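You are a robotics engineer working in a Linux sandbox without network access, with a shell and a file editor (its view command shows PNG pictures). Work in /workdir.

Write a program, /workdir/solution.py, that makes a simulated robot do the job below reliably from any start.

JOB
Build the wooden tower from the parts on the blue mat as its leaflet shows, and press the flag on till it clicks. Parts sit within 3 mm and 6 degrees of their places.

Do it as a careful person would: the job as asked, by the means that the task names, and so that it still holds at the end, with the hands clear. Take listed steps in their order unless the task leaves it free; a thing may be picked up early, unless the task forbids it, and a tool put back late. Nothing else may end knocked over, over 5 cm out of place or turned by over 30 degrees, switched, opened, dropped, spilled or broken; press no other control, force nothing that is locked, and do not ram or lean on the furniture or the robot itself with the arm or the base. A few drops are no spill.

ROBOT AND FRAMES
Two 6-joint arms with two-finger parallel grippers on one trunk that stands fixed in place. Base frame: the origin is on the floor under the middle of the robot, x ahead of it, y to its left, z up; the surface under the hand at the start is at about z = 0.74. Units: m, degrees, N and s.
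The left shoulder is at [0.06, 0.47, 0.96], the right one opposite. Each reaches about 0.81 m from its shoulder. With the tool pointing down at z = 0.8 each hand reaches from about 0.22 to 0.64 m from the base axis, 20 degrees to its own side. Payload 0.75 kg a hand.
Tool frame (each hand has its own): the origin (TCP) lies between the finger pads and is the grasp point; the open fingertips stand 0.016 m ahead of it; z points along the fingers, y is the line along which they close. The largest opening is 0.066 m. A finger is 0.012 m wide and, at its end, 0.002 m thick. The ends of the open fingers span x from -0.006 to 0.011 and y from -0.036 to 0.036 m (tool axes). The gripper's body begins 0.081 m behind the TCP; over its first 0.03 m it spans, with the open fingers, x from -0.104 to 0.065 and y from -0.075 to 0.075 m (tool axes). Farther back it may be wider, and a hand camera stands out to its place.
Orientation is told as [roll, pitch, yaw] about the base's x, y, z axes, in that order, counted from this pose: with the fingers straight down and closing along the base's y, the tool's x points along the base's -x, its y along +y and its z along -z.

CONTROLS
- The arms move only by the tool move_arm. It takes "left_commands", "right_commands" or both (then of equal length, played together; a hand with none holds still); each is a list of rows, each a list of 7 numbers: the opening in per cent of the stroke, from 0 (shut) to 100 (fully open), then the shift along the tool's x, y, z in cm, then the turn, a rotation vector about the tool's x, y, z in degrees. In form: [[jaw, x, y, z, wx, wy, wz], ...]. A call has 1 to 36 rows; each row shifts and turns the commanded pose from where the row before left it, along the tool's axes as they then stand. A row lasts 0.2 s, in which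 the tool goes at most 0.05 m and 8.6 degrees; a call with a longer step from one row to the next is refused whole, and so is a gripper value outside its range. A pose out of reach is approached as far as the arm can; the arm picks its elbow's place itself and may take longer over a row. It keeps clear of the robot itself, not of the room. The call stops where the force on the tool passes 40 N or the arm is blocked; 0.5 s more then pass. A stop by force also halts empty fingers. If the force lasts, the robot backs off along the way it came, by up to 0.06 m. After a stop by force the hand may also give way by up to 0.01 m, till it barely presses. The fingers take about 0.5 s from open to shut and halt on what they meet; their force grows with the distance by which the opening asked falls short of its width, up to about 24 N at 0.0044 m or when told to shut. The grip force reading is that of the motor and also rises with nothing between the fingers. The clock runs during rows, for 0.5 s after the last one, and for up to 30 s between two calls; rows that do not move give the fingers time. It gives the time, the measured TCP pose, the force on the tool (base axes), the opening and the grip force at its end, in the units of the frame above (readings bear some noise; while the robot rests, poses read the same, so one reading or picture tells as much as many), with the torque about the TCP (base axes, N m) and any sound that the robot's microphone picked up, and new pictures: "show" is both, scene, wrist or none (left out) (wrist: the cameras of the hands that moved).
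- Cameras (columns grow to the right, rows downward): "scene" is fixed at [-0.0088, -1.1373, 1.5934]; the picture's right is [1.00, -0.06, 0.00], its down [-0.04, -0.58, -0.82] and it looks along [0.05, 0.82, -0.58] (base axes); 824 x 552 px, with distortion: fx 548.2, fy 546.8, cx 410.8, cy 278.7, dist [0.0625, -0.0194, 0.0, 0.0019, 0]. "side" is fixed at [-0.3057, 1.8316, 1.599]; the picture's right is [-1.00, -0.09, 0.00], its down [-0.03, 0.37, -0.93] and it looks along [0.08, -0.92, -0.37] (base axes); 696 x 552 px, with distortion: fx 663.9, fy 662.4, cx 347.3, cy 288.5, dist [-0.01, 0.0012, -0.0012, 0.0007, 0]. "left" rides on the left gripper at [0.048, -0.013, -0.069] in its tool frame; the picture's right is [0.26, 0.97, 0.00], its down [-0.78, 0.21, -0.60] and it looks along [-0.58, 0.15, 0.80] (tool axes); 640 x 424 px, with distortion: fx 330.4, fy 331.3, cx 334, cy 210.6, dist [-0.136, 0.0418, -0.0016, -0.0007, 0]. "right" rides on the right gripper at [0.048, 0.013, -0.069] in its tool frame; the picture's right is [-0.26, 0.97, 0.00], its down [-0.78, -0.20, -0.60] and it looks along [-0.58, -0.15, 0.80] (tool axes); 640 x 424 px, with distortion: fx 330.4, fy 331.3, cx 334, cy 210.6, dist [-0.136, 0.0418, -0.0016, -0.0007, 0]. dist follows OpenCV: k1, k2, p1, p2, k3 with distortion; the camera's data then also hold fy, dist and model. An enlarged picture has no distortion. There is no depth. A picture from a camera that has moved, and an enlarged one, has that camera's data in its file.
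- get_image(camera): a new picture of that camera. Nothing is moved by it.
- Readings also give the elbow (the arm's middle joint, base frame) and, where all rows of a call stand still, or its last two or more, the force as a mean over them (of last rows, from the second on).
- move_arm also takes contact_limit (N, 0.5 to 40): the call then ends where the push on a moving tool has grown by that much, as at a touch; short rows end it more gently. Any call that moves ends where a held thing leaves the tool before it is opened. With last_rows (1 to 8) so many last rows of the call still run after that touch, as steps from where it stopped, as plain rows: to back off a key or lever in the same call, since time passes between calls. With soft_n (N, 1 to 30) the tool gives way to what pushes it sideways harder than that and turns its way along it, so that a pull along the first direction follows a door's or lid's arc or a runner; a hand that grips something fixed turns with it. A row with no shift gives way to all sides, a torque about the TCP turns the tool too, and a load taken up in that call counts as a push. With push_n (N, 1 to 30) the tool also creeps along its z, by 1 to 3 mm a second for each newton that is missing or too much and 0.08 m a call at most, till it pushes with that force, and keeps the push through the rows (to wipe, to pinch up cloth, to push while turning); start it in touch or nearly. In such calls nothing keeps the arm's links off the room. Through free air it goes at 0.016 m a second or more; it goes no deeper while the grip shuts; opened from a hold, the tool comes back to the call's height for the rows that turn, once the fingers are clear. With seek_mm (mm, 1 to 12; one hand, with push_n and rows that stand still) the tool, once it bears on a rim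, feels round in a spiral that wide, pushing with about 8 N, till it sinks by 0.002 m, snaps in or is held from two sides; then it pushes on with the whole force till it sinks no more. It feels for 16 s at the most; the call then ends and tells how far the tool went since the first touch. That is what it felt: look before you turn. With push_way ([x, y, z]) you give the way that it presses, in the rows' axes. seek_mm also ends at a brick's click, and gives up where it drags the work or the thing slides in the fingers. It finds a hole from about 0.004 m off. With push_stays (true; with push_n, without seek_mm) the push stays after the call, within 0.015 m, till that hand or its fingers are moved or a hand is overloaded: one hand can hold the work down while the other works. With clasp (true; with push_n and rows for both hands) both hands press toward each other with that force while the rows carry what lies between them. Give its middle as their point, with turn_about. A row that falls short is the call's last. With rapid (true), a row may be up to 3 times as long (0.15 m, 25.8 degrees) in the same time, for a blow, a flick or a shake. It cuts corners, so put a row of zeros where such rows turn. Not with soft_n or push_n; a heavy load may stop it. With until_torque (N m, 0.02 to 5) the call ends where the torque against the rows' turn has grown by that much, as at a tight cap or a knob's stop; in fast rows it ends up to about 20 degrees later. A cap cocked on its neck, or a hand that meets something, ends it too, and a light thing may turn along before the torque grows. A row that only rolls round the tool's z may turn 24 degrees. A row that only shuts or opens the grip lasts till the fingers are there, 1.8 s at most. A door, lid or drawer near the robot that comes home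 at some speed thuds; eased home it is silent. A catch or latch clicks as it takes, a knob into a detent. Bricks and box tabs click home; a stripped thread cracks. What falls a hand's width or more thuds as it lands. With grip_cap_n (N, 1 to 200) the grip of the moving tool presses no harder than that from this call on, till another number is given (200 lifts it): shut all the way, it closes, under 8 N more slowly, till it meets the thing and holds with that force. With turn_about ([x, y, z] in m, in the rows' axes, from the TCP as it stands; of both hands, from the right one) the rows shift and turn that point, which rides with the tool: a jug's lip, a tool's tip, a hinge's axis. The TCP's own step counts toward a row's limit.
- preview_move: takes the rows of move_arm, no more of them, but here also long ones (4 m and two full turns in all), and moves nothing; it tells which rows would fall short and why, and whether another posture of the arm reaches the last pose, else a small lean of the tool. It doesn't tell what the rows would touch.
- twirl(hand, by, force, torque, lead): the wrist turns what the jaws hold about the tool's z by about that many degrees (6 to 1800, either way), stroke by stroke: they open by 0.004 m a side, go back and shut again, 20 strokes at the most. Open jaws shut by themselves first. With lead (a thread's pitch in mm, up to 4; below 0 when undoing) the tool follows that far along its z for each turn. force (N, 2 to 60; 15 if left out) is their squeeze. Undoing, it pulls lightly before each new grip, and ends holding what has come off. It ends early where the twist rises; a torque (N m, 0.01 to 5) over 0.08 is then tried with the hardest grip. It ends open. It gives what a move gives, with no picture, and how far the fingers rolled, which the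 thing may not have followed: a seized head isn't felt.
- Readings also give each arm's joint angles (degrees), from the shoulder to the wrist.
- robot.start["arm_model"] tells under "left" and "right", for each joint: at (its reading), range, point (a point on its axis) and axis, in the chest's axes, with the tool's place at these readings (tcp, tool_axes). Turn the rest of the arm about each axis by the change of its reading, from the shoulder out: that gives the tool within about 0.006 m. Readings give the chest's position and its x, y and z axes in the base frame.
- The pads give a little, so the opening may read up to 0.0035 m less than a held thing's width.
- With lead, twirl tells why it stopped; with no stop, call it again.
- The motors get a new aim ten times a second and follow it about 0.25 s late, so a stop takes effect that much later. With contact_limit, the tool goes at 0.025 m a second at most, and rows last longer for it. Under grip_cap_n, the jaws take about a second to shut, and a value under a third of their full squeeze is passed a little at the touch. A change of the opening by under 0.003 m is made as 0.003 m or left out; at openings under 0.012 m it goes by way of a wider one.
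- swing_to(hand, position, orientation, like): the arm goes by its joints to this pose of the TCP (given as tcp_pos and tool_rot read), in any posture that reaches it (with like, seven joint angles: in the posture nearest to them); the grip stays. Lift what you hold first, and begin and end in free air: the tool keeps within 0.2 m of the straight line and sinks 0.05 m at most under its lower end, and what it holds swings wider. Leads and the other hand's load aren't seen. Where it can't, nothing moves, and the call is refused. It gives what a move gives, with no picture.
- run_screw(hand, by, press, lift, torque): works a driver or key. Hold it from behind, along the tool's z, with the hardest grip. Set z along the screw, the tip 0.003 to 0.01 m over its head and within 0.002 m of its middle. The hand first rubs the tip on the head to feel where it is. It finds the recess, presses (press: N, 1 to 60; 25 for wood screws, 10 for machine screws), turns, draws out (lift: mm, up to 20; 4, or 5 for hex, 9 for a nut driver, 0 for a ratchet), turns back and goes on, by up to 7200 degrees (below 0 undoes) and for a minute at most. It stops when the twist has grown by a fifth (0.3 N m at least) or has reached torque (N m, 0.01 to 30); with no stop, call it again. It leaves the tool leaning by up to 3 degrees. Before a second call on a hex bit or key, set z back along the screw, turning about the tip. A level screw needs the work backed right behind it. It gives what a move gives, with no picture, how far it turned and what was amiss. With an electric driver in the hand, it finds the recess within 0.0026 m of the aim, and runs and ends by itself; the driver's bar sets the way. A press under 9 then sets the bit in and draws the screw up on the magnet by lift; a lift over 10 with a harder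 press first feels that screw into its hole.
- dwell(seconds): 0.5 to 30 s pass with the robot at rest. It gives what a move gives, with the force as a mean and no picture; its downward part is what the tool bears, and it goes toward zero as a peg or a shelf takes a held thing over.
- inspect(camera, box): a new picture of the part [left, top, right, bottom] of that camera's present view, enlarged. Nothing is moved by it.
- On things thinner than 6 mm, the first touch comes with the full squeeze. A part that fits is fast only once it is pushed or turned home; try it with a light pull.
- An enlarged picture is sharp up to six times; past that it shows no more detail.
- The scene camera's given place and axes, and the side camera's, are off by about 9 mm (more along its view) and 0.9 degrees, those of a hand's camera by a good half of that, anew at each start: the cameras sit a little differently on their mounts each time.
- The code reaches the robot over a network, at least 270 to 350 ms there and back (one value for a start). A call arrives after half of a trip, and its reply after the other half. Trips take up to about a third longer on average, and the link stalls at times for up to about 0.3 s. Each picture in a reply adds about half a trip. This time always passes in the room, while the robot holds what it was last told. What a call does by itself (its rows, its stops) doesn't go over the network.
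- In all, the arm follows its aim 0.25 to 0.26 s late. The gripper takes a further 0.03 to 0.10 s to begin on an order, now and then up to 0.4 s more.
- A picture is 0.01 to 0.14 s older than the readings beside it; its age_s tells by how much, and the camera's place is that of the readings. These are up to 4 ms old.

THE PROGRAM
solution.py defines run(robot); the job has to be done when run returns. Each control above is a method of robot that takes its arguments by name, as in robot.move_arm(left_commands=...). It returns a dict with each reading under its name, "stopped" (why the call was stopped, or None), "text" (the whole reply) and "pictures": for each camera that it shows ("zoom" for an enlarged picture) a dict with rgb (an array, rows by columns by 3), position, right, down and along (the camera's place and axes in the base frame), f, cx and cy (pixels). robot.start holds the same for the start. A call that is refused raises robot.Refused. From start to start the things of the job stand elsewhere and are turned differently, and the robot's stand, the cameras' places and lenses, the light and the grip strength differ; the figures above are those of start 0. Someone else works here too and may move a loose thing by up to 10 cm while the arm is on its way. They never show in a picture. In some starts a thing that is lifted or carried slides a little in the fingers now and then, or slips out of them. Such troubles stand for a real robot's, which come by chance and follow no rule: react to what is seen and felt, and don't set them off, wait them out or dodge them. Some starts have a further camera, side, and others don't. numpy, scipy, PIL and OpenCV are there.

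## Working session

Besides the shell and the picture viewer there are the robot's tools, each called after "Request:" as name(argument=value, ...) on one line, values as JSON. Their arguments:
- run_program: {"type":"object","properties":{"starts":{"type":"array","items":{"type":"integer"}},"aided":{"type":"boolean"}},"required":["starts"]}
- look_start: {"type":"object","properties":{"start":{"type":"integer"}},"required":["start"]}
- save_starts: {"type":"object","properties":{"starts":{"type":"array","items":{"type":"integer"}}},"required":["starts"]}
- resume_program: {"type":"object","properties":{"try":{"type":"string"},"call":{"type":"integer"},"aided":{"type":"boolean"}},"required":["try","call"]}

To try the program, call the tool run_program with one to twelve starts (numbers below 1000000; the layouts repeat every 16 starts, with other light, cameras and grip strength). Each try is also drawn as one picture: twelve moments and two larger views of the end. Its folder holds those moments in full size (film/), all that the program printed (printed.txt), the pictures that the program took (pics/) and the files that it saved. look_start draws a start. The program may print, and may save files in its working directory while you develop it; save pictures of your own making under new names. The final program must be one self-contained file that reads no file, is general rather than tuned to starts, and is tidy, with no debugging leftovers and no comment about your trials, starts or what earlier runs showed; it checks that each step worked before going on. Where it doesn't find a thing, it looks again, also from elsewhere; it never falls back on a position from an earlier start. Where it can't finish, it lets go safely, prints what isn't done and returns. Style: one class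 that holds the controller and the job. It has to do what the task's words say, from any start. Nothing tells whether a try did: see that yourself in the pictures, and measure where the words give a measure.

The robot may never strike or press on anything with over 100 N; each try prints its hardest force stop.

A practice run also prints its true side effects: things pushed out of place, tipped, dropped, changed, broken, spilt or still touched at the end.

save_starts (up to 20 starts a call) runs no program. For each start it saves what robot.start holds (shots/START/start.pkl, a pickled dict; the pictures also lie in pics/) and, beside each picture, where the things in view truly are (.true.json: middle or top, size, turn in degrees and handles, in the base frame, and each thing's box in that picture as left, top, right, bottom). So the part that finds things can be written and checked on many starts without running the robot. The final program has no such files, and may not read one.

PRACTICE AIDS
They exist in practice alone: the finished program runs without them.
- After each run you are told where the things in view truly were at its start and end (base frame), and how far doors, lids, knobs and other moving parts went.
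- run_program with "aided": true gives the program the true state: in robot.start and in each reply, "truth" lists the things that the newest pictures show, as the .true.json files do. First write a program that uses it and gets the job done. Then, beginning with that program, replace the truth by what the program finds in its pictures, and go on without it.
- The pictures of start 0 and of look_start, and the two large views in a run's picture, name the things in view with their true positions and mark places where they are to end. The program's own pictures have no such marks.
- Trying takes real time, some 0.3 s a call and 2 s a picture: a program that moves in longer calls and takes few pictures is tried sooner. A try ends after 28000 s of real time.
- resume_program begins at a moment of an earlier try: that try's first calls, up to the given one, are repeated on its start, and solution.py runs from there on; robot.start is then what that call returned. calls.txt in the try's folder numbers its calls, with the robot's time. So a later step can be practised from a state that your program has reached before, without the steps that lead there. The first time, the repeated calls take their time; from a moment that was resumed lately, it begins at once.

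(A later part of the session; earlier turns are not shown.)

```bash
cd /workdir; cat src/d_plan.py src/e_ctrl.py src/f_look.py
```

```text
# ---------------------------------------------------------------- grasps and free room

TABLE, NEAR_EDGE = 740.0, 235
PAD = np.array([3.5, 0, 13])
STAND_OFF = 36
STOP_EFFORT = 5
MAP_CORNER, MAP_SIZE = np.array([100, -700]), np.array([800, 1400])
HAND_BOXES = [((-39, -79, -100), (30, 79, -69)), ((-42, -29, -132), (19, 29, -82)), ((-116, -28, -137), (-40, 28, -89)),
              ((37, -28, -94), (67, 28, -64)), ((-39, -39, -240), (39, 39, -130))]


def shell(low, high, spacing):
    """Points on the faces of a box."""
    points = grid(*(np.linspace(a, b, 2 + int((b - a) / spacing)) for a, b in zip(low, high)))
    return points[((points == low) | (points == high)).any(1)]


def skin(solid):
    """Points on the faces of a solid that is given by two rings of four corners."""
    u, v, w = grid(np.linspace(0, 1, 4), (0, 1), np.linspace(0, 1, 6)).T
    ring = np.c_[(1 - u) * (1 - v), u * (1 - v), u * v, (1 - u) * v]
    return np.c_[ring * (1 - w[:, None]), ring * w[:, None]] @ solid


FINGER_POINTS = np.concatenate([skin(solid) for shape in FINGERS.values() for solid in shape.solids])
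HAND_POINTS = np.concatenate([FINGER_POINTS] + [shell(*box, 16) for box in HAND_BOXES])
SPREADING = np.outer(np.repeat([-0.5, 0.5, 0], [len(FINGER_POINTS) // 2] * 2 + [len(HAND_POINTS) - len(FINGER_POINTS)]), Y)
FOREARM_POINTS = grid(np.arange(-280, 0, 14), (-33, 0, 33), (-33, 0, 33))


def hand_points(opening):
    return HAND_POINTS + np.multiply.outer(opening, SPREADING)


def arm_points(hand, q, carried):
    """Points on the forearm and points that ride with the tool, at the joint angles q."""
    _, wrist, tool = arm_poses(hand, q)
    return np.concatenate([apply(tool, carried), apply(wrist, FOREARM_POINTS)], -2)


def touches(shape, points):
    """Whether any of a set of points lies in the shape or very near it."""
    return np.any([(points @ planes[:, :3].T + planes[:, 3]).max(-1).min(-1) < 1 for planes in shape.planes], 0)


def unblocked(shape, tools, widths, openings):
    """Those of the grasps whose open fingers get past the part itself."""
    openings, blocked = np.minimum(openings, FULL_OPENING), False
    for back in (0, 8, 18):
        blocked |= touches(shape, apply(tools, hand_points(openings)[:, :len(FINGER_POINTS)] - back * Z))
        for side, digit in FINGERS.items():
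            at = tools @ pose(np.outer(side * openings / 2, Y) - back * Z)
            blocked |= touches(digit, apply(inv(at), shape.points[shape.kind != PRINTED][::3]))
    return Record(tools=tools[~blocked], widths=widths[~blocked], openings=openings[~blocked])


def make_grasps(shape, *pinches):
    """Tool poses in a part's axes. A pinch is a point, the line along which the fingers close, and the width there."""
    tools, widths = [], []
    about = spin(Y, np.arange(0, 360, 10) * DEG)[:, None] @ POINTING_DOWN @ spin(Z, np.array([0, np.pi])) @ pose(-PAD)
    lowest = apply(about, FINGER_POINTS[FINGER_POINTS[:, 2] > 15])[..., 2].min(-1)
    about = pose(np.multiply.outer((lowest[0, 0] - lowest).clip(0), Z)) @ about
    for point, line, width in pinches:
        frame = pose(point, Rotation.align_vectors([line], [Y])[0].as_rotvec())
        tools += list((shape.alike[:, None, None] @ frame @ about).reshape(-1, 4, 4))
        widths += [width] * (len(tools) - len(widths))
    keep = np.unique(np.round(tools, 3) + 0.0, axis=0, return_index=True)[1]
    tools, widths = np.array(tools)[keep], np.array(widths)[keep]
    return unblocked(shape, tools, widths, widths + 10)


def rough_grasps(name, at):
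    """A resting part's grasps, twisted about the vertical: good for moving it, though not for seating it."""
    grasps, twists = GRASPS[name], np.outer([-36, -18, 18, 36], [0, 0, 0, 0, 0, DEG])
    tools = inv(at) @ nudge((at @ grasps.tools)[:, None], twists, PAD).reshape(-1, 4, 4)
    widths = np.repeat(grasps.widths, len(twists))
    return unblocked(SHAPES[name], tools, widths, 1.25 * widths + 20)


def leaning(point, lean, width):
    return [(point, np.r_[axis[:2] * np.cos(lean), -np.sin(lean)], width) for axis in (X, Y)]


def all_round(height, width, degrees):
    return [((0, 0, height), (np.cos(angle), np.sin(angle), 0), width) for angle in np.array(degrees) * DEG]


PINCHES = {
    "base": [((0, 70.7, 12), Y, 8.6), ((49, 70.2, 12), Y, 9.6), ((-49, 70.2, 12), Y, 9.6)],
    "large leg": leaning((8.7, 8.7, 42), 18 * DEG, 25),
    "arch": [((0, 0, 38), Y, 11.8), ((0, 0, 12), X, 54), ((21.7, 0, 19), X, 9.8), ((20, 0, 26), (0.92, 0, 0.39), 9.4)],
    "large deck": [((0, 31.5, 5.5), Y, 37)],
    "small leg": leaning((5, 5, 32), 15 * DEG, 16),
    "small deck": [((0, 0, 5.5), Y, 58)],
    "wide shaft": [((0, 0, 28), Y, 30)],
    "middle shaft": [((0, 0, 24), Y, 23)],
    "narrow shaft": [((0, 0, 21), Y, 18)],
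    "cabin": [((0, 0, 7.5), Y, 26)],
    "dome": all_round(7.5, 19, range(0, 90, 30)),
    "flag": all_round(6.5, 14, range(-80, 81, 20)),
}
GRASPS = {name: make_grasps(SHAPES[name], *pinches) for name, pinches in PINCHES.items()}


def level(t):
    """The upright pose on the table that is nearest to t."""
    return pose([*t[:2, 3], TABLE], heading(t) * Z)


def settled(t):
    """The level pose in place of one that is nearly so."""
    return level(t) if t[2, 2] > np.cos(4 * DEG) and abs(t[2, 3] - TABLE) < 6 else t


def sits(at, goal, depth):
    return (abs(offset(goal, at)) < [2.6, 2.6, depth / 2 + 0.7, 4 * DEG, 4 * DEG, 5 * DEG]).all()


def varied(costs, part):
    """Costs with a scatter that grows with a part's failures, so that another way gets its turn."""
    return costs + part.failures * np.random.default_rng(part.failures).random(costs.shape)


def cells(points):
    return tuple(np.moveaxis((points[..., :2] - MAP_CORNER).clip(0, MAP_SIZE - 1).astype(int), -1, 0))


def height_map(bodies, floor, margin):
    """The height of what stands on each square millimetre, with all bodies grown by the margin."""
    heights = np.full(MAP_SIZE, floor, "f4")
    for shape, at in bodies:
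        for solid, planes in zip(shape.solids, shape.planes @ inv(at)):
            rows, columns = (slice(max(c.min() - int(margin) - 1, 0), c.max() + int(margin) + 2) for c in cells(apply(at, solid)))
            patch = heights[rows, columns]
            x, y = np.indices(patch.shape)[..., None] + (MAP_CORNER + [rows.start, columns.start] + 0.5)[:, None, None, None]
            upward = planes[:, 2] > -1e-6
            levels = (margin - planes[:, 3] - x * planes[:, 0] - y * planes[:, 1]) / np.where(upward, planes[:, 2] + 2e-6, planes[:, 2])
            top = levels[..., upward].min(2)
            np.maximum(patch, top * (top > levels[..., ~upward].max(2)), out=patch)
    return heights


def intrusion(heights, points):
    """How far the deepest of a set of points lies under the heights."""
    return (heights[cells(points)] - points[..., 2]).max(-1)


def on_table(view, mask):
    """A mask of a picture as a map of the table."""
    spots = grid(*(corner + np.arange(size) for corner, size in zip(MAP_CORNER, MAP_SIZE)), [TABLE])
    return cv2.remap(mask.astype(np.uint8), project(view, spots)[0].astype("f4").reshape(*MAP_SIZE, 2), None, cv2.INTER_NEAREST) > 0


def outline(points):
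    """The map's cells in the convex hull of the points."""
    hull = cv2.convexHull(np.transpose(cells(points)[::-1]).astype(np.int32).copy())
    return cv2.fillConvexPoly(np.zeros(MAP_SIZE, np.uint8), hull, 1) > 0


def distance_from(taken):
    return cv2.distanceTransform((~taken).astype(np.uint8), cv2.DIST_L2, 5)


# ---------------------------------------------------------------- the controller and the job

FRICTION = np.array([0.33, 0.26, 0.25, 0.08, 0.07, 0.28]) * DEG
COMPLIANCE = np.array([0, 1, 1.1, 6, 1.8, 0]) * DEG / 100
STIFFNESS = np.array([200, 350, 430, 50, 120, 25]) * 1000.0
PARKED = np.array([0, -12, 100, 0, 92, 0]) * DEG
QUARTER_TURNS = spin(Z, np.arange(4) * np.pi / 2)

# The leaflet's steps: the part, its seats on the base, the parts that carry it, and how deep it engages.
LEAFLET = [Record(name=name, seats=QUARTER_TURNS[:count] @ pose(seat), below=below, depth=depth) for name, count, seat, below, depth in (
    ("large leg", 4, (-49, -49, 8), "base", 6),
    ("arch", 4, (0, -60, 8), "base", 6),
    ("large deck", 1, (0, 0, 68), "large leg", 6),
    ("small leg", 4, (-27, -27, 75), "large deck", 5),
    ("small deck", 1, (0, 0, 121), "small leg", 6),
    ("wide shaft", 1, (0, 0, 128), "small deck", 5),
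    ("middle shaft", 1, (0, 0, 170), "wide shaft", 8),
    ("narrow shaft", 1, (0, 0, 208), "middle shaft", 8),
    ("cabin", 1, (0, 0, 242), "narrow shaft", 8),
    ("dome", 1, (0, 0, 254), "cabin", 7),
    ("flag", 1, (0, 0, 271), "dome", 6))]


def sag(hand, q):
    """By how much the joints must be aimed beyond q to bear the arm's weight there."""
    frames = arm_poses(hand, q[..., None, :] + 1e-6 * np.eye(7, 6))
    energy = sum(share * frame[..., 2, 3] for share, frame in zip((0.17, 0.105, 0.065), frames))
    return COMPLIANCE * (energy[..., :6] - energy[..., 6:]) / 1e-6


def new_part(name):
    """A part has a pose while its place on the table is known, and a seat once it is in the tower."""
    return Record(name=name, shape=SHAPES[name], pose=None, seat=None, doubtful=False, failures=0)


class TowerBuilder:
    """Every check that fails raises a RuntimeError; the job then goes on from what the cameras show."""

    def __init__(self, robot):
        self.robot = robot
        self.arms = {hand: Record(hand=hand, error=np.zeros(6), bias=np.zeros(6), friction=FRICTION.copy(), aim=None,
                                  jaw=FULL_OPENING, held=None, parked=True) for hand in HANDS}
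        self.base, self.site, self.lost_at, self.clicked = new_part("base"), None, None, False
        self.parts = [new_part(step.name) for step in LEAFLET for _ in step.seats]
        self.blue, self.clutter = np.zeros(MAP_SIZE, bool), np.full(MAP_SIZE, TABLE, "f4")
        self.note(robot.start)

    # ------------------------------------------------------------ what stands where

    def built(self):
        return [part for part in self.parts if part.seat is not None]

    def loose(self, but=None):
        return [part for part in self.parts if part.pose is not None and part is not but]

    def missing(self):
        return [part for part in self.parts if part.pose is None and part.seat is None
                and all(arm.held is not part for arm in self.arms.values())]

    def tower(self, but=None):
        if self.base.pose is None:
            return []
        return [(self.base.shape, self.base.pose)] * (but is not self.base) + [
            (part.shape, self.base.pose @ part.seat) for part in self.built()]

    def bodies(self, but=None):
        return self.tower(but) + [(part.shape, part.pose) for part in self.loose(but)]

    # ------------------------------------------------------------ moving

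    def note(self, reading):
        for hand, arm in self.arms.items():
            arm.q, arm.opening = read_joints(reading, hand), reading[hand + "_width"] * 1000
        holds_flag = any(arm.held and arm.held.name == "flag" for arm in self.arms.values())
        self.clicked |= holds_flag and any(word in reading.get("heard", "") for word in ("snap", "click"))
        self.reading = reading
        return reading

    def tool(self, arm):
        """Where the tool truly is."""
        return forward(arm.hand, arm.q + arm.error)

    def joints(self, arm, tool):
        """The readings at which the tool truly has this pose."""
        return backward(arm.hand, tool) - arm.error

    def anchor(self, arm):
        """Makes the commanded pose, from which all rows count, a known one."""
        arm.aim = arm.q + sag(arm.hand, arm.q) + arm.bias
        aim = forward(arm.hand, arm.aim)
        turn = Rotation.from_rotvec(rotvec(aim @ POINTING_DOWN)).as_euler("xyz", degrees=True)
        self.note(self.robot.swing_to(hand=arm.hand, position=(aim[:3, 3] / 1000).tolist(), orientation=turn.tolist()))

    def send(self, arm, aims, **options):
        """Leads the commanded pose through these joint angles, a row for each or as many as it takes."""
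        path = [arm.aim]
        for aim in aims:
            step = offset(*forward(arm.hand, np.array([path[-1], aim])))
            count = max(np.linalg.norm(step[:3]) / 45, np.linalg.norm(step[3:]) / (8 * DEG), 1)
            path += list(np.linspace(path[-1], aim, int(np.ceil(count)) + 1)[1:])
        poses = forward(arm.hand, np.array(path))
        steps = inv(poses[:-1]) @ poses[1:]
        rows = np.c_[np.full(len(steps), 100 * arm.jaw / FULL_OPENING).clip(0, 100), steps[:, :3, 3] / 10, rotvec(steps) / DEG]
        for some in np.array_split(rows, -(-len(rows) // 36)):
            if self.note(self.robot.move_arm(**{arm.hand + "_commands": some.tolist()}, **options))["stopped"]:
                arm.aim = arm.q
                raise RuntimeError(self.reading["stopped"])
        arm.aim = path[-1]
        if arm.held and arm.opening < 3:
            raise RuntimeError(f"the {arm.held.name} has slipped out")

    def follow(self, arm, path, free=True):
        """Moves through these readings, aiming beyond them by the sag and the friction of each joint.

        In free air, what the arm falls short by improves the aim of the next move.
        """
        path = np.r_[[arm.q], path]
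        way = np.sign(np.diff(path, axis=0)) * (np.ptp(path, axis=0) > 0.03 * DEG)
        weight = sag(arm.hand, path)
        aims = path + weight + arm.bias + (arm.friction + 0.38 * abs(weight)) * np.r_[0.8 * way[:1], way]
        self.send(arm, np.r_[aims, aims[-1:]])
        if free:
            short = (path[-1] - arm.q).clip(-0.4 * DEG, 0.4 * DEG) * (abs(path[-1] - path[0]) > 0.3 * DEG)
            arm.bias += 0.15 * short
            arm.friction += 0.1 * short * way[-1]

    def carried(self, arm):
        """Points on the hand and on what it holds, in the tool's axes."""
        points = hand_points(max(arm.jaw, arm.opening))
        return np.r_[points, apply(arm.in_hand, arm.held.shape.corners)] if arm.held else points

    def travel(self, arm, tool, alone=True):
        """Takes the tool to a pose: straight up, over all that stands in the way, and straight down."""
        for other in self.arms.values():
            if alone and other is not arm and not other.parked:
                self.park(other)
        heights = np.maximum(height_map(self.bodies(), TABLE, 18), self.clutter)
        ends, routes = np.array([self.tool(arm), tool]), []
        for top in ends[:, 2, 3].min() + np.arange(0, 420, 20):
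            up, down = (self.joints(arm, pose(np.outer(np.linspace(0, rise, 1 + int(np.ceil(rise / 25))), Z)) @ end)
                        .clip(JOINT_LOW, JOINT_HIGH) for end, rise in zip(ends, (top - ends[:, 2, 3]).clip(0)))
            length = np.linalg.norm(offset(*forward(arm.hand, np.array([up[-1], down[-1]])))[:3])
            share = np.linspace(0, 1, 3 + int(max(length / 30, abs(down[-1] - up[-1]).max() / (6 * DEG))))
            across = up[-1] + np.outer(share - 0.1 * np.sin(2 * np.pi * share), down[-1] - up[-1])
            points = arm_points(arm.hand, np.r_[across, (across[1:] + across[:-1]) / 2] + arm.error, self.carried(arm))
            routes.append((intrusion(heights, points).max(), np.r_[up[1:], across[len(up) == 1:], down[::-1][len(down) == 1:]]))
            if routes[-1][0] < 0:
                break
        arm.parked = False
        self.follow(arm, min(routes, key=lambda route: route[0])[1])

    def stroke(self, arm, tool, pace=10.0, free=True):
        """Moves the tool along a straight line, by pace in each row."""
        start = self.tool(arm)
        step = offset(start, tool)
        count = int(np.ceil(max(np.linalg.norm(step[:3]) / pace, np.linalg.norm(step[3:]) / (5 * DEG), 1)))
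        self.follow(arm, self.joints(arm, nudge(start, np.outer(np.arange(1, count + 1) / count, step))), free)

    def settle(self, arm, tool, point, tolerance):
        """Strokes to a pose till the given point of the tool is there within the tolerances along x, y and z."""
        for _ in range(5):
            self.stroke(arm, tool, 6)
            if (abs(offset(self.tool(arm), tool, point)) < np.r_[tolerance, [1.2 * DEG] * 3]).all():
                break

    def grip(self, arm, opening):
        arm.jaw = min(opening, FULL_OPENING)
        self.send(arm, [arm.aim] * 2)

    def park(self, arm):
        self.travel(arm, forward(arm.hand, PARKED), alone=False)
        arm.parked = True

    # ------------------------------------------------------------ looking

    def view(self, arm, picture):
        tool = self.tool(arm)
        return make_view(picture, tool @ arm.mount, fingers_at(tool, arm.opening))

    def snapshot(self, arm):
        return self.robot.get_image(camera=arm.hand)["pictures"][arm.hand]

    def enlarge(self, arm, box):
        return self.view(arm, self.robot.inspect(camera=arm.hand, box=[round(v) for v in box])["pictures"]["zoom"])

    def zoom(self, arm, points, margin):
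        """An enlarged view that holds the points and a margin round them."""
        lens = self.robot.start["pictures"][arm.hand]
        size, local = np.array(lens["rgb"].shape[1::-1]), apply(inv(self.tool(arm) @ arm.mount), points)
        rays = np.concatenate([(local[:, :2] + side * margin) / local[:, 2:].clip(20) for side in (-1, 1)]).clip(-1.1, 1.1)
        bend = np.polyval([*lens["dist"][1::-1], 1], (rays ** 2).sum(1, keepdims=True))
        pixels = (rays * bend * lens["f"] + [lens["cx"], lens["cy"]]).clip(0, size)
        half = size / 2 * max(*np.ptp(pixels, axis=0) / size, 1 / 6)
        middle = np.clip((pixels.min(0) + pixels.max(0)) / 2, half, size - half)
        return self.enlarge(arm, np.r_[middle - half, middle + half])

    def viewpoints(self, arm, target, distance):
        """Tool poses in reach from which the camera has the target above the fingertips."""
        yaw, tilt, side = grid(np.arange(-90, 91, 15) * DEG, np.arange(-20, 46, 5) * DEG, np.arange(-30, 31, 10) * DEG).T
        turned = spin(Z, yaw) @ spin(Y, -tilt) @ spin(X, side) @ POINTING_DOWN
        tools = pose(target) @ turned @ pose(-apply(arm.mount, distance * unit(np.array([[0, -0.3, 1]])))[0])
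        return tools[joint_room(self.joints(arm, tools)) > 4 * DEG]

    def face(self, arm, target, distance, yaw=0, tilt=0):
        """Turns the camera to the target, with the tool as near to the wished yaw and tilt as can be."""
        tools = self.viewpoints(arm, target, distance)
        miss = rotvec(tools @ inv(spin(Z, yaw) @ spin(Y, -tilt) @ POINTING_DOWN))
        if len(tools):
            self.travel(arm, tools[np.linalg.norm(miss * [1, 1, 0.4], axis=1).argmin()])
        return len(tools) > 0

    # ------------------------------------------------------------ calibrating

    def find_mount(self, arm, pictures):
        """Finds where the camera sits on the hand, from the fingers in its pictures."""
        given, camera = self.robot.start["pictures"][arm.hand], np.eye(4)
        camera[:3] = np.c_[given["right"], given["down"], given["along"], np.array(given["position"]) * 1000]
        mount = inv(read_tool(self.robot.start, arm.hand)) @ pose(camera[:3, 3], rotvec(camera))
        view = make_view({**given, "rgb": np.mean([picture["rgb"] for picture in pictures], 0, "f4")}, mount)
        (far, far_at), (near, near_at) = fingers_at(np.eye(4), arm.opening)
        spread, attached = [5, 3.5, 5] + [0.4 * DEG] * 3, [(far, inv(near_at) @ far_at)]
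        found = search(view, near, near_at, spread, attached=attached, tries=6)
        found = fit(view, near, near_at, spread, start=found.pose, attached=attached)
        arm.mount = near_at @ inv(found.pose) @ mount
        arm.lens = make_view(given, arm.mount)

    def first_sight(self, arm):
        """Finds the camera's mount, and the base, which may seem askew to an arm that is not calibrated."""
        shape, pictures = SHAPES["base"], [self.robot.start["pictures"][arm.hand]]
        self.find_mount(arm, pictures)
        for x, y, yaw in ((540, -30, 0), (540, 0, 0.5), (560, 120, 0), (560, -160, 0), (420, 0, -0.5)):
            target = np.array([x, y, TABLE])
            self.face(arm, target, 440, yaw)
            pictures.append(self.snapshot(arm))
            if len(pictures) > 2:
                self.find_mount(arm, pictures)
                view = self.view(arm, pictures[-1])
                fits = [fit(view, shape, at, [20, 20, 20, 0.08, 0.08, 0.1], (5, 4, 3, 2, 1.5, 1, 1))
                        for at in candidates(view, shape, RESTS["base"][:1], target, 280, lambda spots: TABLE, 8)]
                found = max(fits, key=lambda f: f.score * (f.seen > 0.3))
                if found.score > 0.5:
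                    return found
        raise RuntimeError("the base is nowhere to be seen")

    def adjust(self, sightings):
        """Finds the joint offsets, and the base's place, that best explain all sightings of the base."""
        shape, start = SHAPES["base"], level(sightings[0].base)

        def unpack(x):
            return dict(zip(HANDS, x[:12].reshape(2, 6) * DEG)), start @ pose(x[12:15], x[15] * DEG * Z)

        def misses(x):
            errors, base = unpack(x)
            return np.r_[np.ravel([s.weight @ offset(base, forward(s.hand, s.q + errors[s.hand]) @ s.seen, shape.centre)
                                   for s in sightings]), x / ([1, 1, 1, 3, 1.5, 3] * 2 + [99, 99, 0.7, 99])]

        result = least_squares(misses, np.zeros(16), loss="soft_l1", f_scale=2)
        errors, self.base.pose = unpack(result.x)
        for hand, arm in self.arms.items():
            arm.error = errors[hand]

    def calibrate(self):
        """Looks at the base from several sides with each hand, to learn how far the joint readings are off."""
        shape, sightings = SHAPES["base"], []
        for arm, side in zip(self.arms.values(), (1, -1)):
            found = self.first_sight(arm)
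            if sightings:
                found.pose = min(found.pose @ shape.alike, key=lambda at: abs(heading(at @ inv(self.base.pose))))
            for k, (distance, yaw, tilt) in enumerate([(0, 0, 0), (330, -45, 10), (250, -70, 25), (250, 0, 5), (280, 30, 25), (260, -40, -10)]):
                if k:
                    if not self.face(arm, self.base.pose[:3, 3], distance, side * yaw * DEG, tilt * DEG):
                        continue
                    view = self.zoom(arm, apply(self.base.pose, shape.corners), 12)
                    found = search(view, shape, self.base.pose, [6, 6, 4, 0.015, 0.015, 0.03])
                    found = fit(view, shape, found.pose, [6, 6, 6, 0.03, 0.03, 0.03])
                if found.score > 0.5:
                    doubt = np.linalg.inv(found.information) + np.diag([0.7] * 3 + [0.2 * DEG] * 3) ** 2
                    sightings.append(Record(hand=arm.hand, q=arm.q, base=found.pose, seen=inv(self.tool(arm)) @ found.pose,
                                            weight=np.linalg.inv(np.linalg.cholesky(doubt))))
                    self.adjust(sightings)
```

```bash
cd /workdir; cat src/g_find.py src/h_plan.py
```

```text
    # ------------------------------------------------------------ finding the parts

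    def identify(self, arm, target, reach, fallen, least):
        """Looks round the target for the missing parts, and keeps those that bear a closer look."""
        view = self.enlarge(arm, [174, 0, 494, 212])
        view.cover += self.bodies()
        self.blue |= on_table(view, view.rgb[..., 2] > 1.22 * view.rgb[..., 0])
        levels = cv2.dilate(height_map([body for body in self.tower() if body[0].radius > 70], TABLE, 0), np.ones((21, 21)))
        names, guesses = {part.name for part in self.missing()}, []
        spread = np.array([2, 2, 2] + [0.05 if fallen else 0.01] * 2 + [0.05])
        for name in sorted(names):
            shape, rests = SHAPES[name], RESTS[name][slice(None) if fallen else slice(1, 3) if name == "flag" else slice(1)]
            for at in candidates(view, shape, rests, target, reach, lambda spots: levels[cells(spots)], 6 + 12 // len(names)):
                found = fit(view, shape, at, 1.5 * spread, (2.5, 2, 1.4, 1))
                if found.score > 0.48 and found.seen > 0.4 and found.pose[0, 3] > NEAR_EDGE and wooden(view, shape, found.pose):
                    guesses.append(Record(name=name, shape=shape, pose=found.pose, score=found.score))
        guesses.sort(key=lambda guess: -guess.score - guess.shape.radius / 300)
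        while guesses := [guess for guess in guesses if any(part.name == guess.name for part in self.missing())
                          and not any(overlap(guess, part) for part in self.loose())]:
            view = self.zoom(arm, apply(guesses[0].pose, guesses[0].shape.corners), 15)
            near = np.array([np.linalg.norm(offset(guesses[0].pose, guess.pose)[:3]) < 20 for guess in guesses])
            fits = [(guess.name, search(view, guess.shape, guess.pose, spread, self.bodies())) for guess in itertools.compress(guesses, near)]
            name, found = max(fits, key=lambda entry: entry[1].score * (entry[1].seen > 0.4))
            if found.score > least and found.seen > 0.4:
                next(part for part in self.missing() if part.name == name).pose = found.pose
            guesses = list(itertools.compress(guesses, ~near))

    def survey(self, stations, distance, yaw, fallen, least, whole=False):
        """Each hand looks over its side of the table from these stations, as long as parts are missing."""
        for arm, side in zip(self.arms.values(), (1, -1)):
            for x, y in stations:
                target = np.array([x, side * y, TABLE])
                if whole or self.missing():
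                    arm.jaw = FULL_OPENING
                    if self.face(arm, target, distance, side * yaw, 0.1):
                        self.identify(arm, target, 0.65 * distance, fallen, least)

    def nearest_arm(self, point):
        return min(self.arms.values(), key=lambda arm: np.linalg.norm(point - SHOULDER[arm.hand]))

    def review(self, arm, target):
        """Takes for missing whatever part near the target is no longer where it was."""
        for part in self.loose():
            if np.linalg.norm((part.pose[:3, 3] - target)[:2]) < 90:
                view = self.zoom(arm, apply(part.pose, part.shape.corners), 15)
                found = search(view, part.shape, part.pose, [3, 3, 2, 0.01, 0.01, 0.05], self.bodies(part))
                if found.seen > 0.5:
                    part.pose = found.pose if found.score > 0.6 else None

    def find_missing(self):
        """Looks near the place where a part was lost, and then over the whole table, ever more closely."""
        if self.lost_at is not None:
            target, self.lost_at = np.r_[self.lost_at[:2], TABLE], None
            arm = self.nearest_arm(target)
            arm.jaw = FULL_OPENING
            for yaw, tilt in ((0, 0.1), (-1, 0.3), (1, 0.3)):
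                if self.missing() and self.face(arm, target, 380, yaw, tilt):
                    self.review(arm, target)
                    self.identify(arm, target, 150, True, 0.66)
        fine = [(x, y) for x, ys in ((310, (70, 240, 410)), (470, (430, 250, 70)), (650, (80, 250, 420))) for y in ys]
        self.survey(fine, 380, 0.3, False, 0.65)
        self.survey(fine, 380, -0.7, True, 0.6)
        if self.missing():
            raise LookupError(f"a {self.missing()[0].name} is nowhere to be seen")

    def check(self, arm, part, spread):
        """Takes a close look at a loose part or the base, to see exactly where it is."""
        view = self.zoom(arm, apply(part.pose, part.shape.corners), 14)
        found = search(view, part.shape, part.pose, spread, self.bodies(part))
        if found.score < 0.55:
            self.lose(part, part.pose)
            raise RuntimeError(f"the {part.name} is not where it was")
        part.pose = self.keep_yaw(part, part.pose, found.pose)

    def lose(self, part, at):
        if part is self.base:
            self.site = None
            self.base.doubtful = True
        else:
            part.pose, self.lost_at = None, at[:3, 3]

    def find_base(self):
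        """Finds the base, with all that stands on it, after it has been moved."""
        before, shape = self.base.pose, self.base.shape
        arm, attached = self.nearest_arm(before[:3, 3]), [(part.shape, part.seat) for part in self.built()]
        for yaw in (0, -0.8, 0.8):
            if self.face(arm, before[:3, 3], 450, yaw, 0.15):
                view = self.view(arm, self.snapshot(arm))
                found = max((fit(view, shape, at, [5, 5, 2, 0.01, 0.01, 0.1], (3, 2, 1.5, 1, 1), attached=attached)
                             for at in candidates(view, shape, RESTS["base"][:1], before[:3, 3], 150, lambda spots: TABLE, 8)),
                            key=lambda f: f.score * (f.seen > 0.2))
                if found.score > 0.5:
                    self.base.pose = level(min(found.pose @ QUARTER_TURNS, key=lambda at: abs(heading(at @ inv(before)))))
                    self.base.doubtful = False
                    return
        raise LookupError("the base is nowhere to be seen")

    @staticmethod
    def keep_yaw(part, before, after):
        """The dome's yaw does not show from above, so a new sighting leaves it as it was."""
        return after @ spin(Z, heading(inv(after) @ before)) if part.name == "dome" else after

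    def check_held(self, arm, view=None):
        """Measures how the held part sits between the fingers, in which it may have slid. Tells whether that worked."""
        shape, tool = arm.held.shape, self.tool(arm)
        view = moved(view or self.zoom(arm, apply(tool @ arm.in_hand, shape.corners), 12), inv(tool))
        kept = search(view, shape, arm.in_hand, [0.8, 1, 0.8, 0.025, 0.012, 0.025])
        slid = search(view, shape, arm.in_hand, [4, 1, 4, 0.03, 0.15, 0.03])
        found = slid if slid.score > kept.score + 0.055 else kept
        if found.score > 0.5:
            arm.in_hand = self.keep_yaw(arm.held, arm.in_hand, found.pose)
        return found.score > 0.5
    # ------------------------------------------------------------ planning

    def map_mat(self):
        """Outlines the mat. Off it, and away from the parts, other things may stand: the farther, the taller."""
        _, labels, sizes, _ = cv2.connectedComponentsWithStats(self.blue.astype(np.uint8))
        mat = np.argwhere(labels == 1 + sizes[1:, cv2.CC_STAT_AREA].argmax()) + MAP_CORNER
        self.mat, x = outline(mat), MAP_CORNER[0] + np.arange(MAP_SIZE[0])[:, None]
        away = distance_from(self.mat | (height_map(self.bodies(), 0, 15) > 0) | (x < mat[:, 0].min()))
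        self.clutter = (TABLE + np.minimum(1.3 * away, np.where(x > mat[:, 0].max(), 250, 130))).astype("f4")

    def room(self, but):
        """Height maps of what the hand must keep off, and of what it had better keep off."""
        loose, tower = [(part.shape, part.pose) for part in self.loose(but)], self.tower(but)
        return Record(hard=np.maximum(height_map(loose, TABLE + 1, 3.5), height_map(tower, TABLE, 1.5)),
                      soft=height_map(loose + tower, TABLE, 8))

    def effort(self, room, tools, openings):
        """How awkward these tool poses are for either arm; infinite where they are out of reach or blocked."""
        costs, tilt = np.full((2, len(tools)), np.inf), np.arccos(np.clip(-tools[:, 2, 2], -1, 1))
        for cost, arm in zip(costs, self.arms.values()):
            able = np.flatnonzero((tilt < 65 * DEG) & (np.linalg.norm(apply(tools, -HAND_LENGTH * Z[None])[:, 0] - SHOULDER[arm.hand], axis=1) < 605))
            if not len(able):
                continue
            q = self.joints(arm, np.array([tools[able], tools[able] @ pose(-STAND_OFF * Z), pose(40 * Z) @ tools[able]]))
            slack = joint_room(q).min(0)
            able, q, slack = able[slack > 2 * DEG], q[0, slack > 2 * DEG], slack[slack > 2 * DEG]
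            if not len(able):
                continue
            points = arm_points(arm.hand, q + arm.error, hand_points(openings[able]))
            depth = np.max([intrusion(room.hard, points - back * tools[able, None, :3, 2]) for back in (0, 12, 24, 36)], 0)
            cost[able] = np.where(depth > 0, np.inf, (tilt[able] / (30 * DEG)) ** 2 + 8 * DEG / slack
                                  + intrusion(room.soft, points).clip(0, 10) / 7 + intrusion(self.clutter, points).clip(0) / 12)
        return costs

    def stops(self, part, at, reserved=False):
        """Poses in which a part can rest on the mat, well clear of all else."""
        rests = RESTS[part.name][:1 if at[2, 2] > 0.9 else 3]
        clear = distance_from((height_map(self.bodies(part), 0, 0) > 0) | reserved) - max(span_of(part.shape, t) for t in rests)
        spots = grid(np.arange(280, 640, 10), np.arange(-450, 451, 10), [TABLE])
        spots = spots[(distance_from(~self.mat)[cells(spots)] > 15) & (clear[cells(spots)] > 10)]
        merit = clear[cells(spots)].clip(0, 25) - abs(spots[:, 0] - 340) / 15 - abs(abs(spots[:, 1]) - 150) / 40
        chosen = []
        for spot in spots[np.argsort(-merit)]:
            if len(chosen) < 12 and all(np.linalg.norm(spot - other) > 45 for other in chosen):
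                chosen.append(spot)
        return [pose(spot, yaw * Z) @ rest for spot in chosen for rest in rests for yaw in np.arange(0, 360, 20) * DEG]

    def corridor(self, site):
        """What the base sweeps on its way to a site, and the loose parts that stand in it."""
        way = nudge(self.base.pose, np.outer(np.linspace(0, 1, 5), offset(self.base.pose, site)))
        swept = distance_from(outline(apply(way, square(150, 0)).reshape(-1, 3))) < 12
        return swept, [part for part in self.loose() if swept[cells(apply(part.pose, part.shape.points))].any()]

    def choose_site(self):
        """A place for the tower where both hands reach all seats, with few parts in the way."""
        yaw = np.round(heading(self.base.pose) / (np.pi / 2)) * np.pi / 2
        sites = pose(grid((370, 385, 400, 415), (-20, 0, 20, 40, 60), [TABLE]), yaw * Z)
        return min(sites, key=lambda site: len(self.corridor(site)[1]) + (site[0, 3] - 370) / 25 + abs(site[1, 3] - 20) / 40)

    def plan(self, parts, goals, grasps, may_stop=False):
        """The first carry of the easiest way for one of the parts to one of the goals, by way of stops where need be."""
        def costs(room, poses):
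            return np.array([self.effort(room, at @ grasps.tools, grasps.openings) for at in poses]).reshape(-1, 2, len(grasps.tools))

        plans = []
        for with_stops in (False, True)[:1 + may_stop]:
            for part in parts:
                room, stops = self.room(part), self.stops(part, part.pose) if with_stops else []
                sunk = max(0, TABLE - apply(part.pose, part.shape.corners)[:, 2].min())
                start, finish, pause = costs(room, [pose(sunk * Z) @ part.pose]), costs(room, goals), costs(room, stops)
                to_go = finish
                for _ in range(2):
                    onward = (pause + to_go.min(0)).min((1, 2), keepdims=True) + STOP_EFFORT
                    to_go = np.r_[finish, pause + onward]
                total = varied(start, part) + to_go
                target, hand, index = np.unravel_index(total.argmin(), total.shape)
                plans.append(Record(part=part, arm=self.arms[HANDS[hand]], grasp=grasps.tools[index], width=grasps.widths[index],
                                    opening=grasps.openings[index], goal=[*goals, *stops][target], last=target < len(goals),
                                    effort=total.min()))
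            best = min(plans, key=lambda plan: plan.effort)
            if best.effort < STOP_EFFORT + 2:
                break
        return best

    def plan_carry(self, parts, goals):
        """Like plan. Where no proper grasp reaches any of the parts, a rough one brings one of them nearer."""
        best = self.plan(parts, goals, GRASPS[parts[0].name], may_stop=True)
        for part in parts:
            if np.isinf(best.effort):
                stops = [stop for stop in self.stops(part, part.pose) if stop[2, :3] @ part.pose[2, :3] > 0.95]
                best = self.plan([part], stops[::3], rough_grasps(part.name, part.pose))
                best.last = False
        if np.isinf(best.effort):
            raise LookupError(f"there is no way to carry the {best.part.name}")
        return best
```

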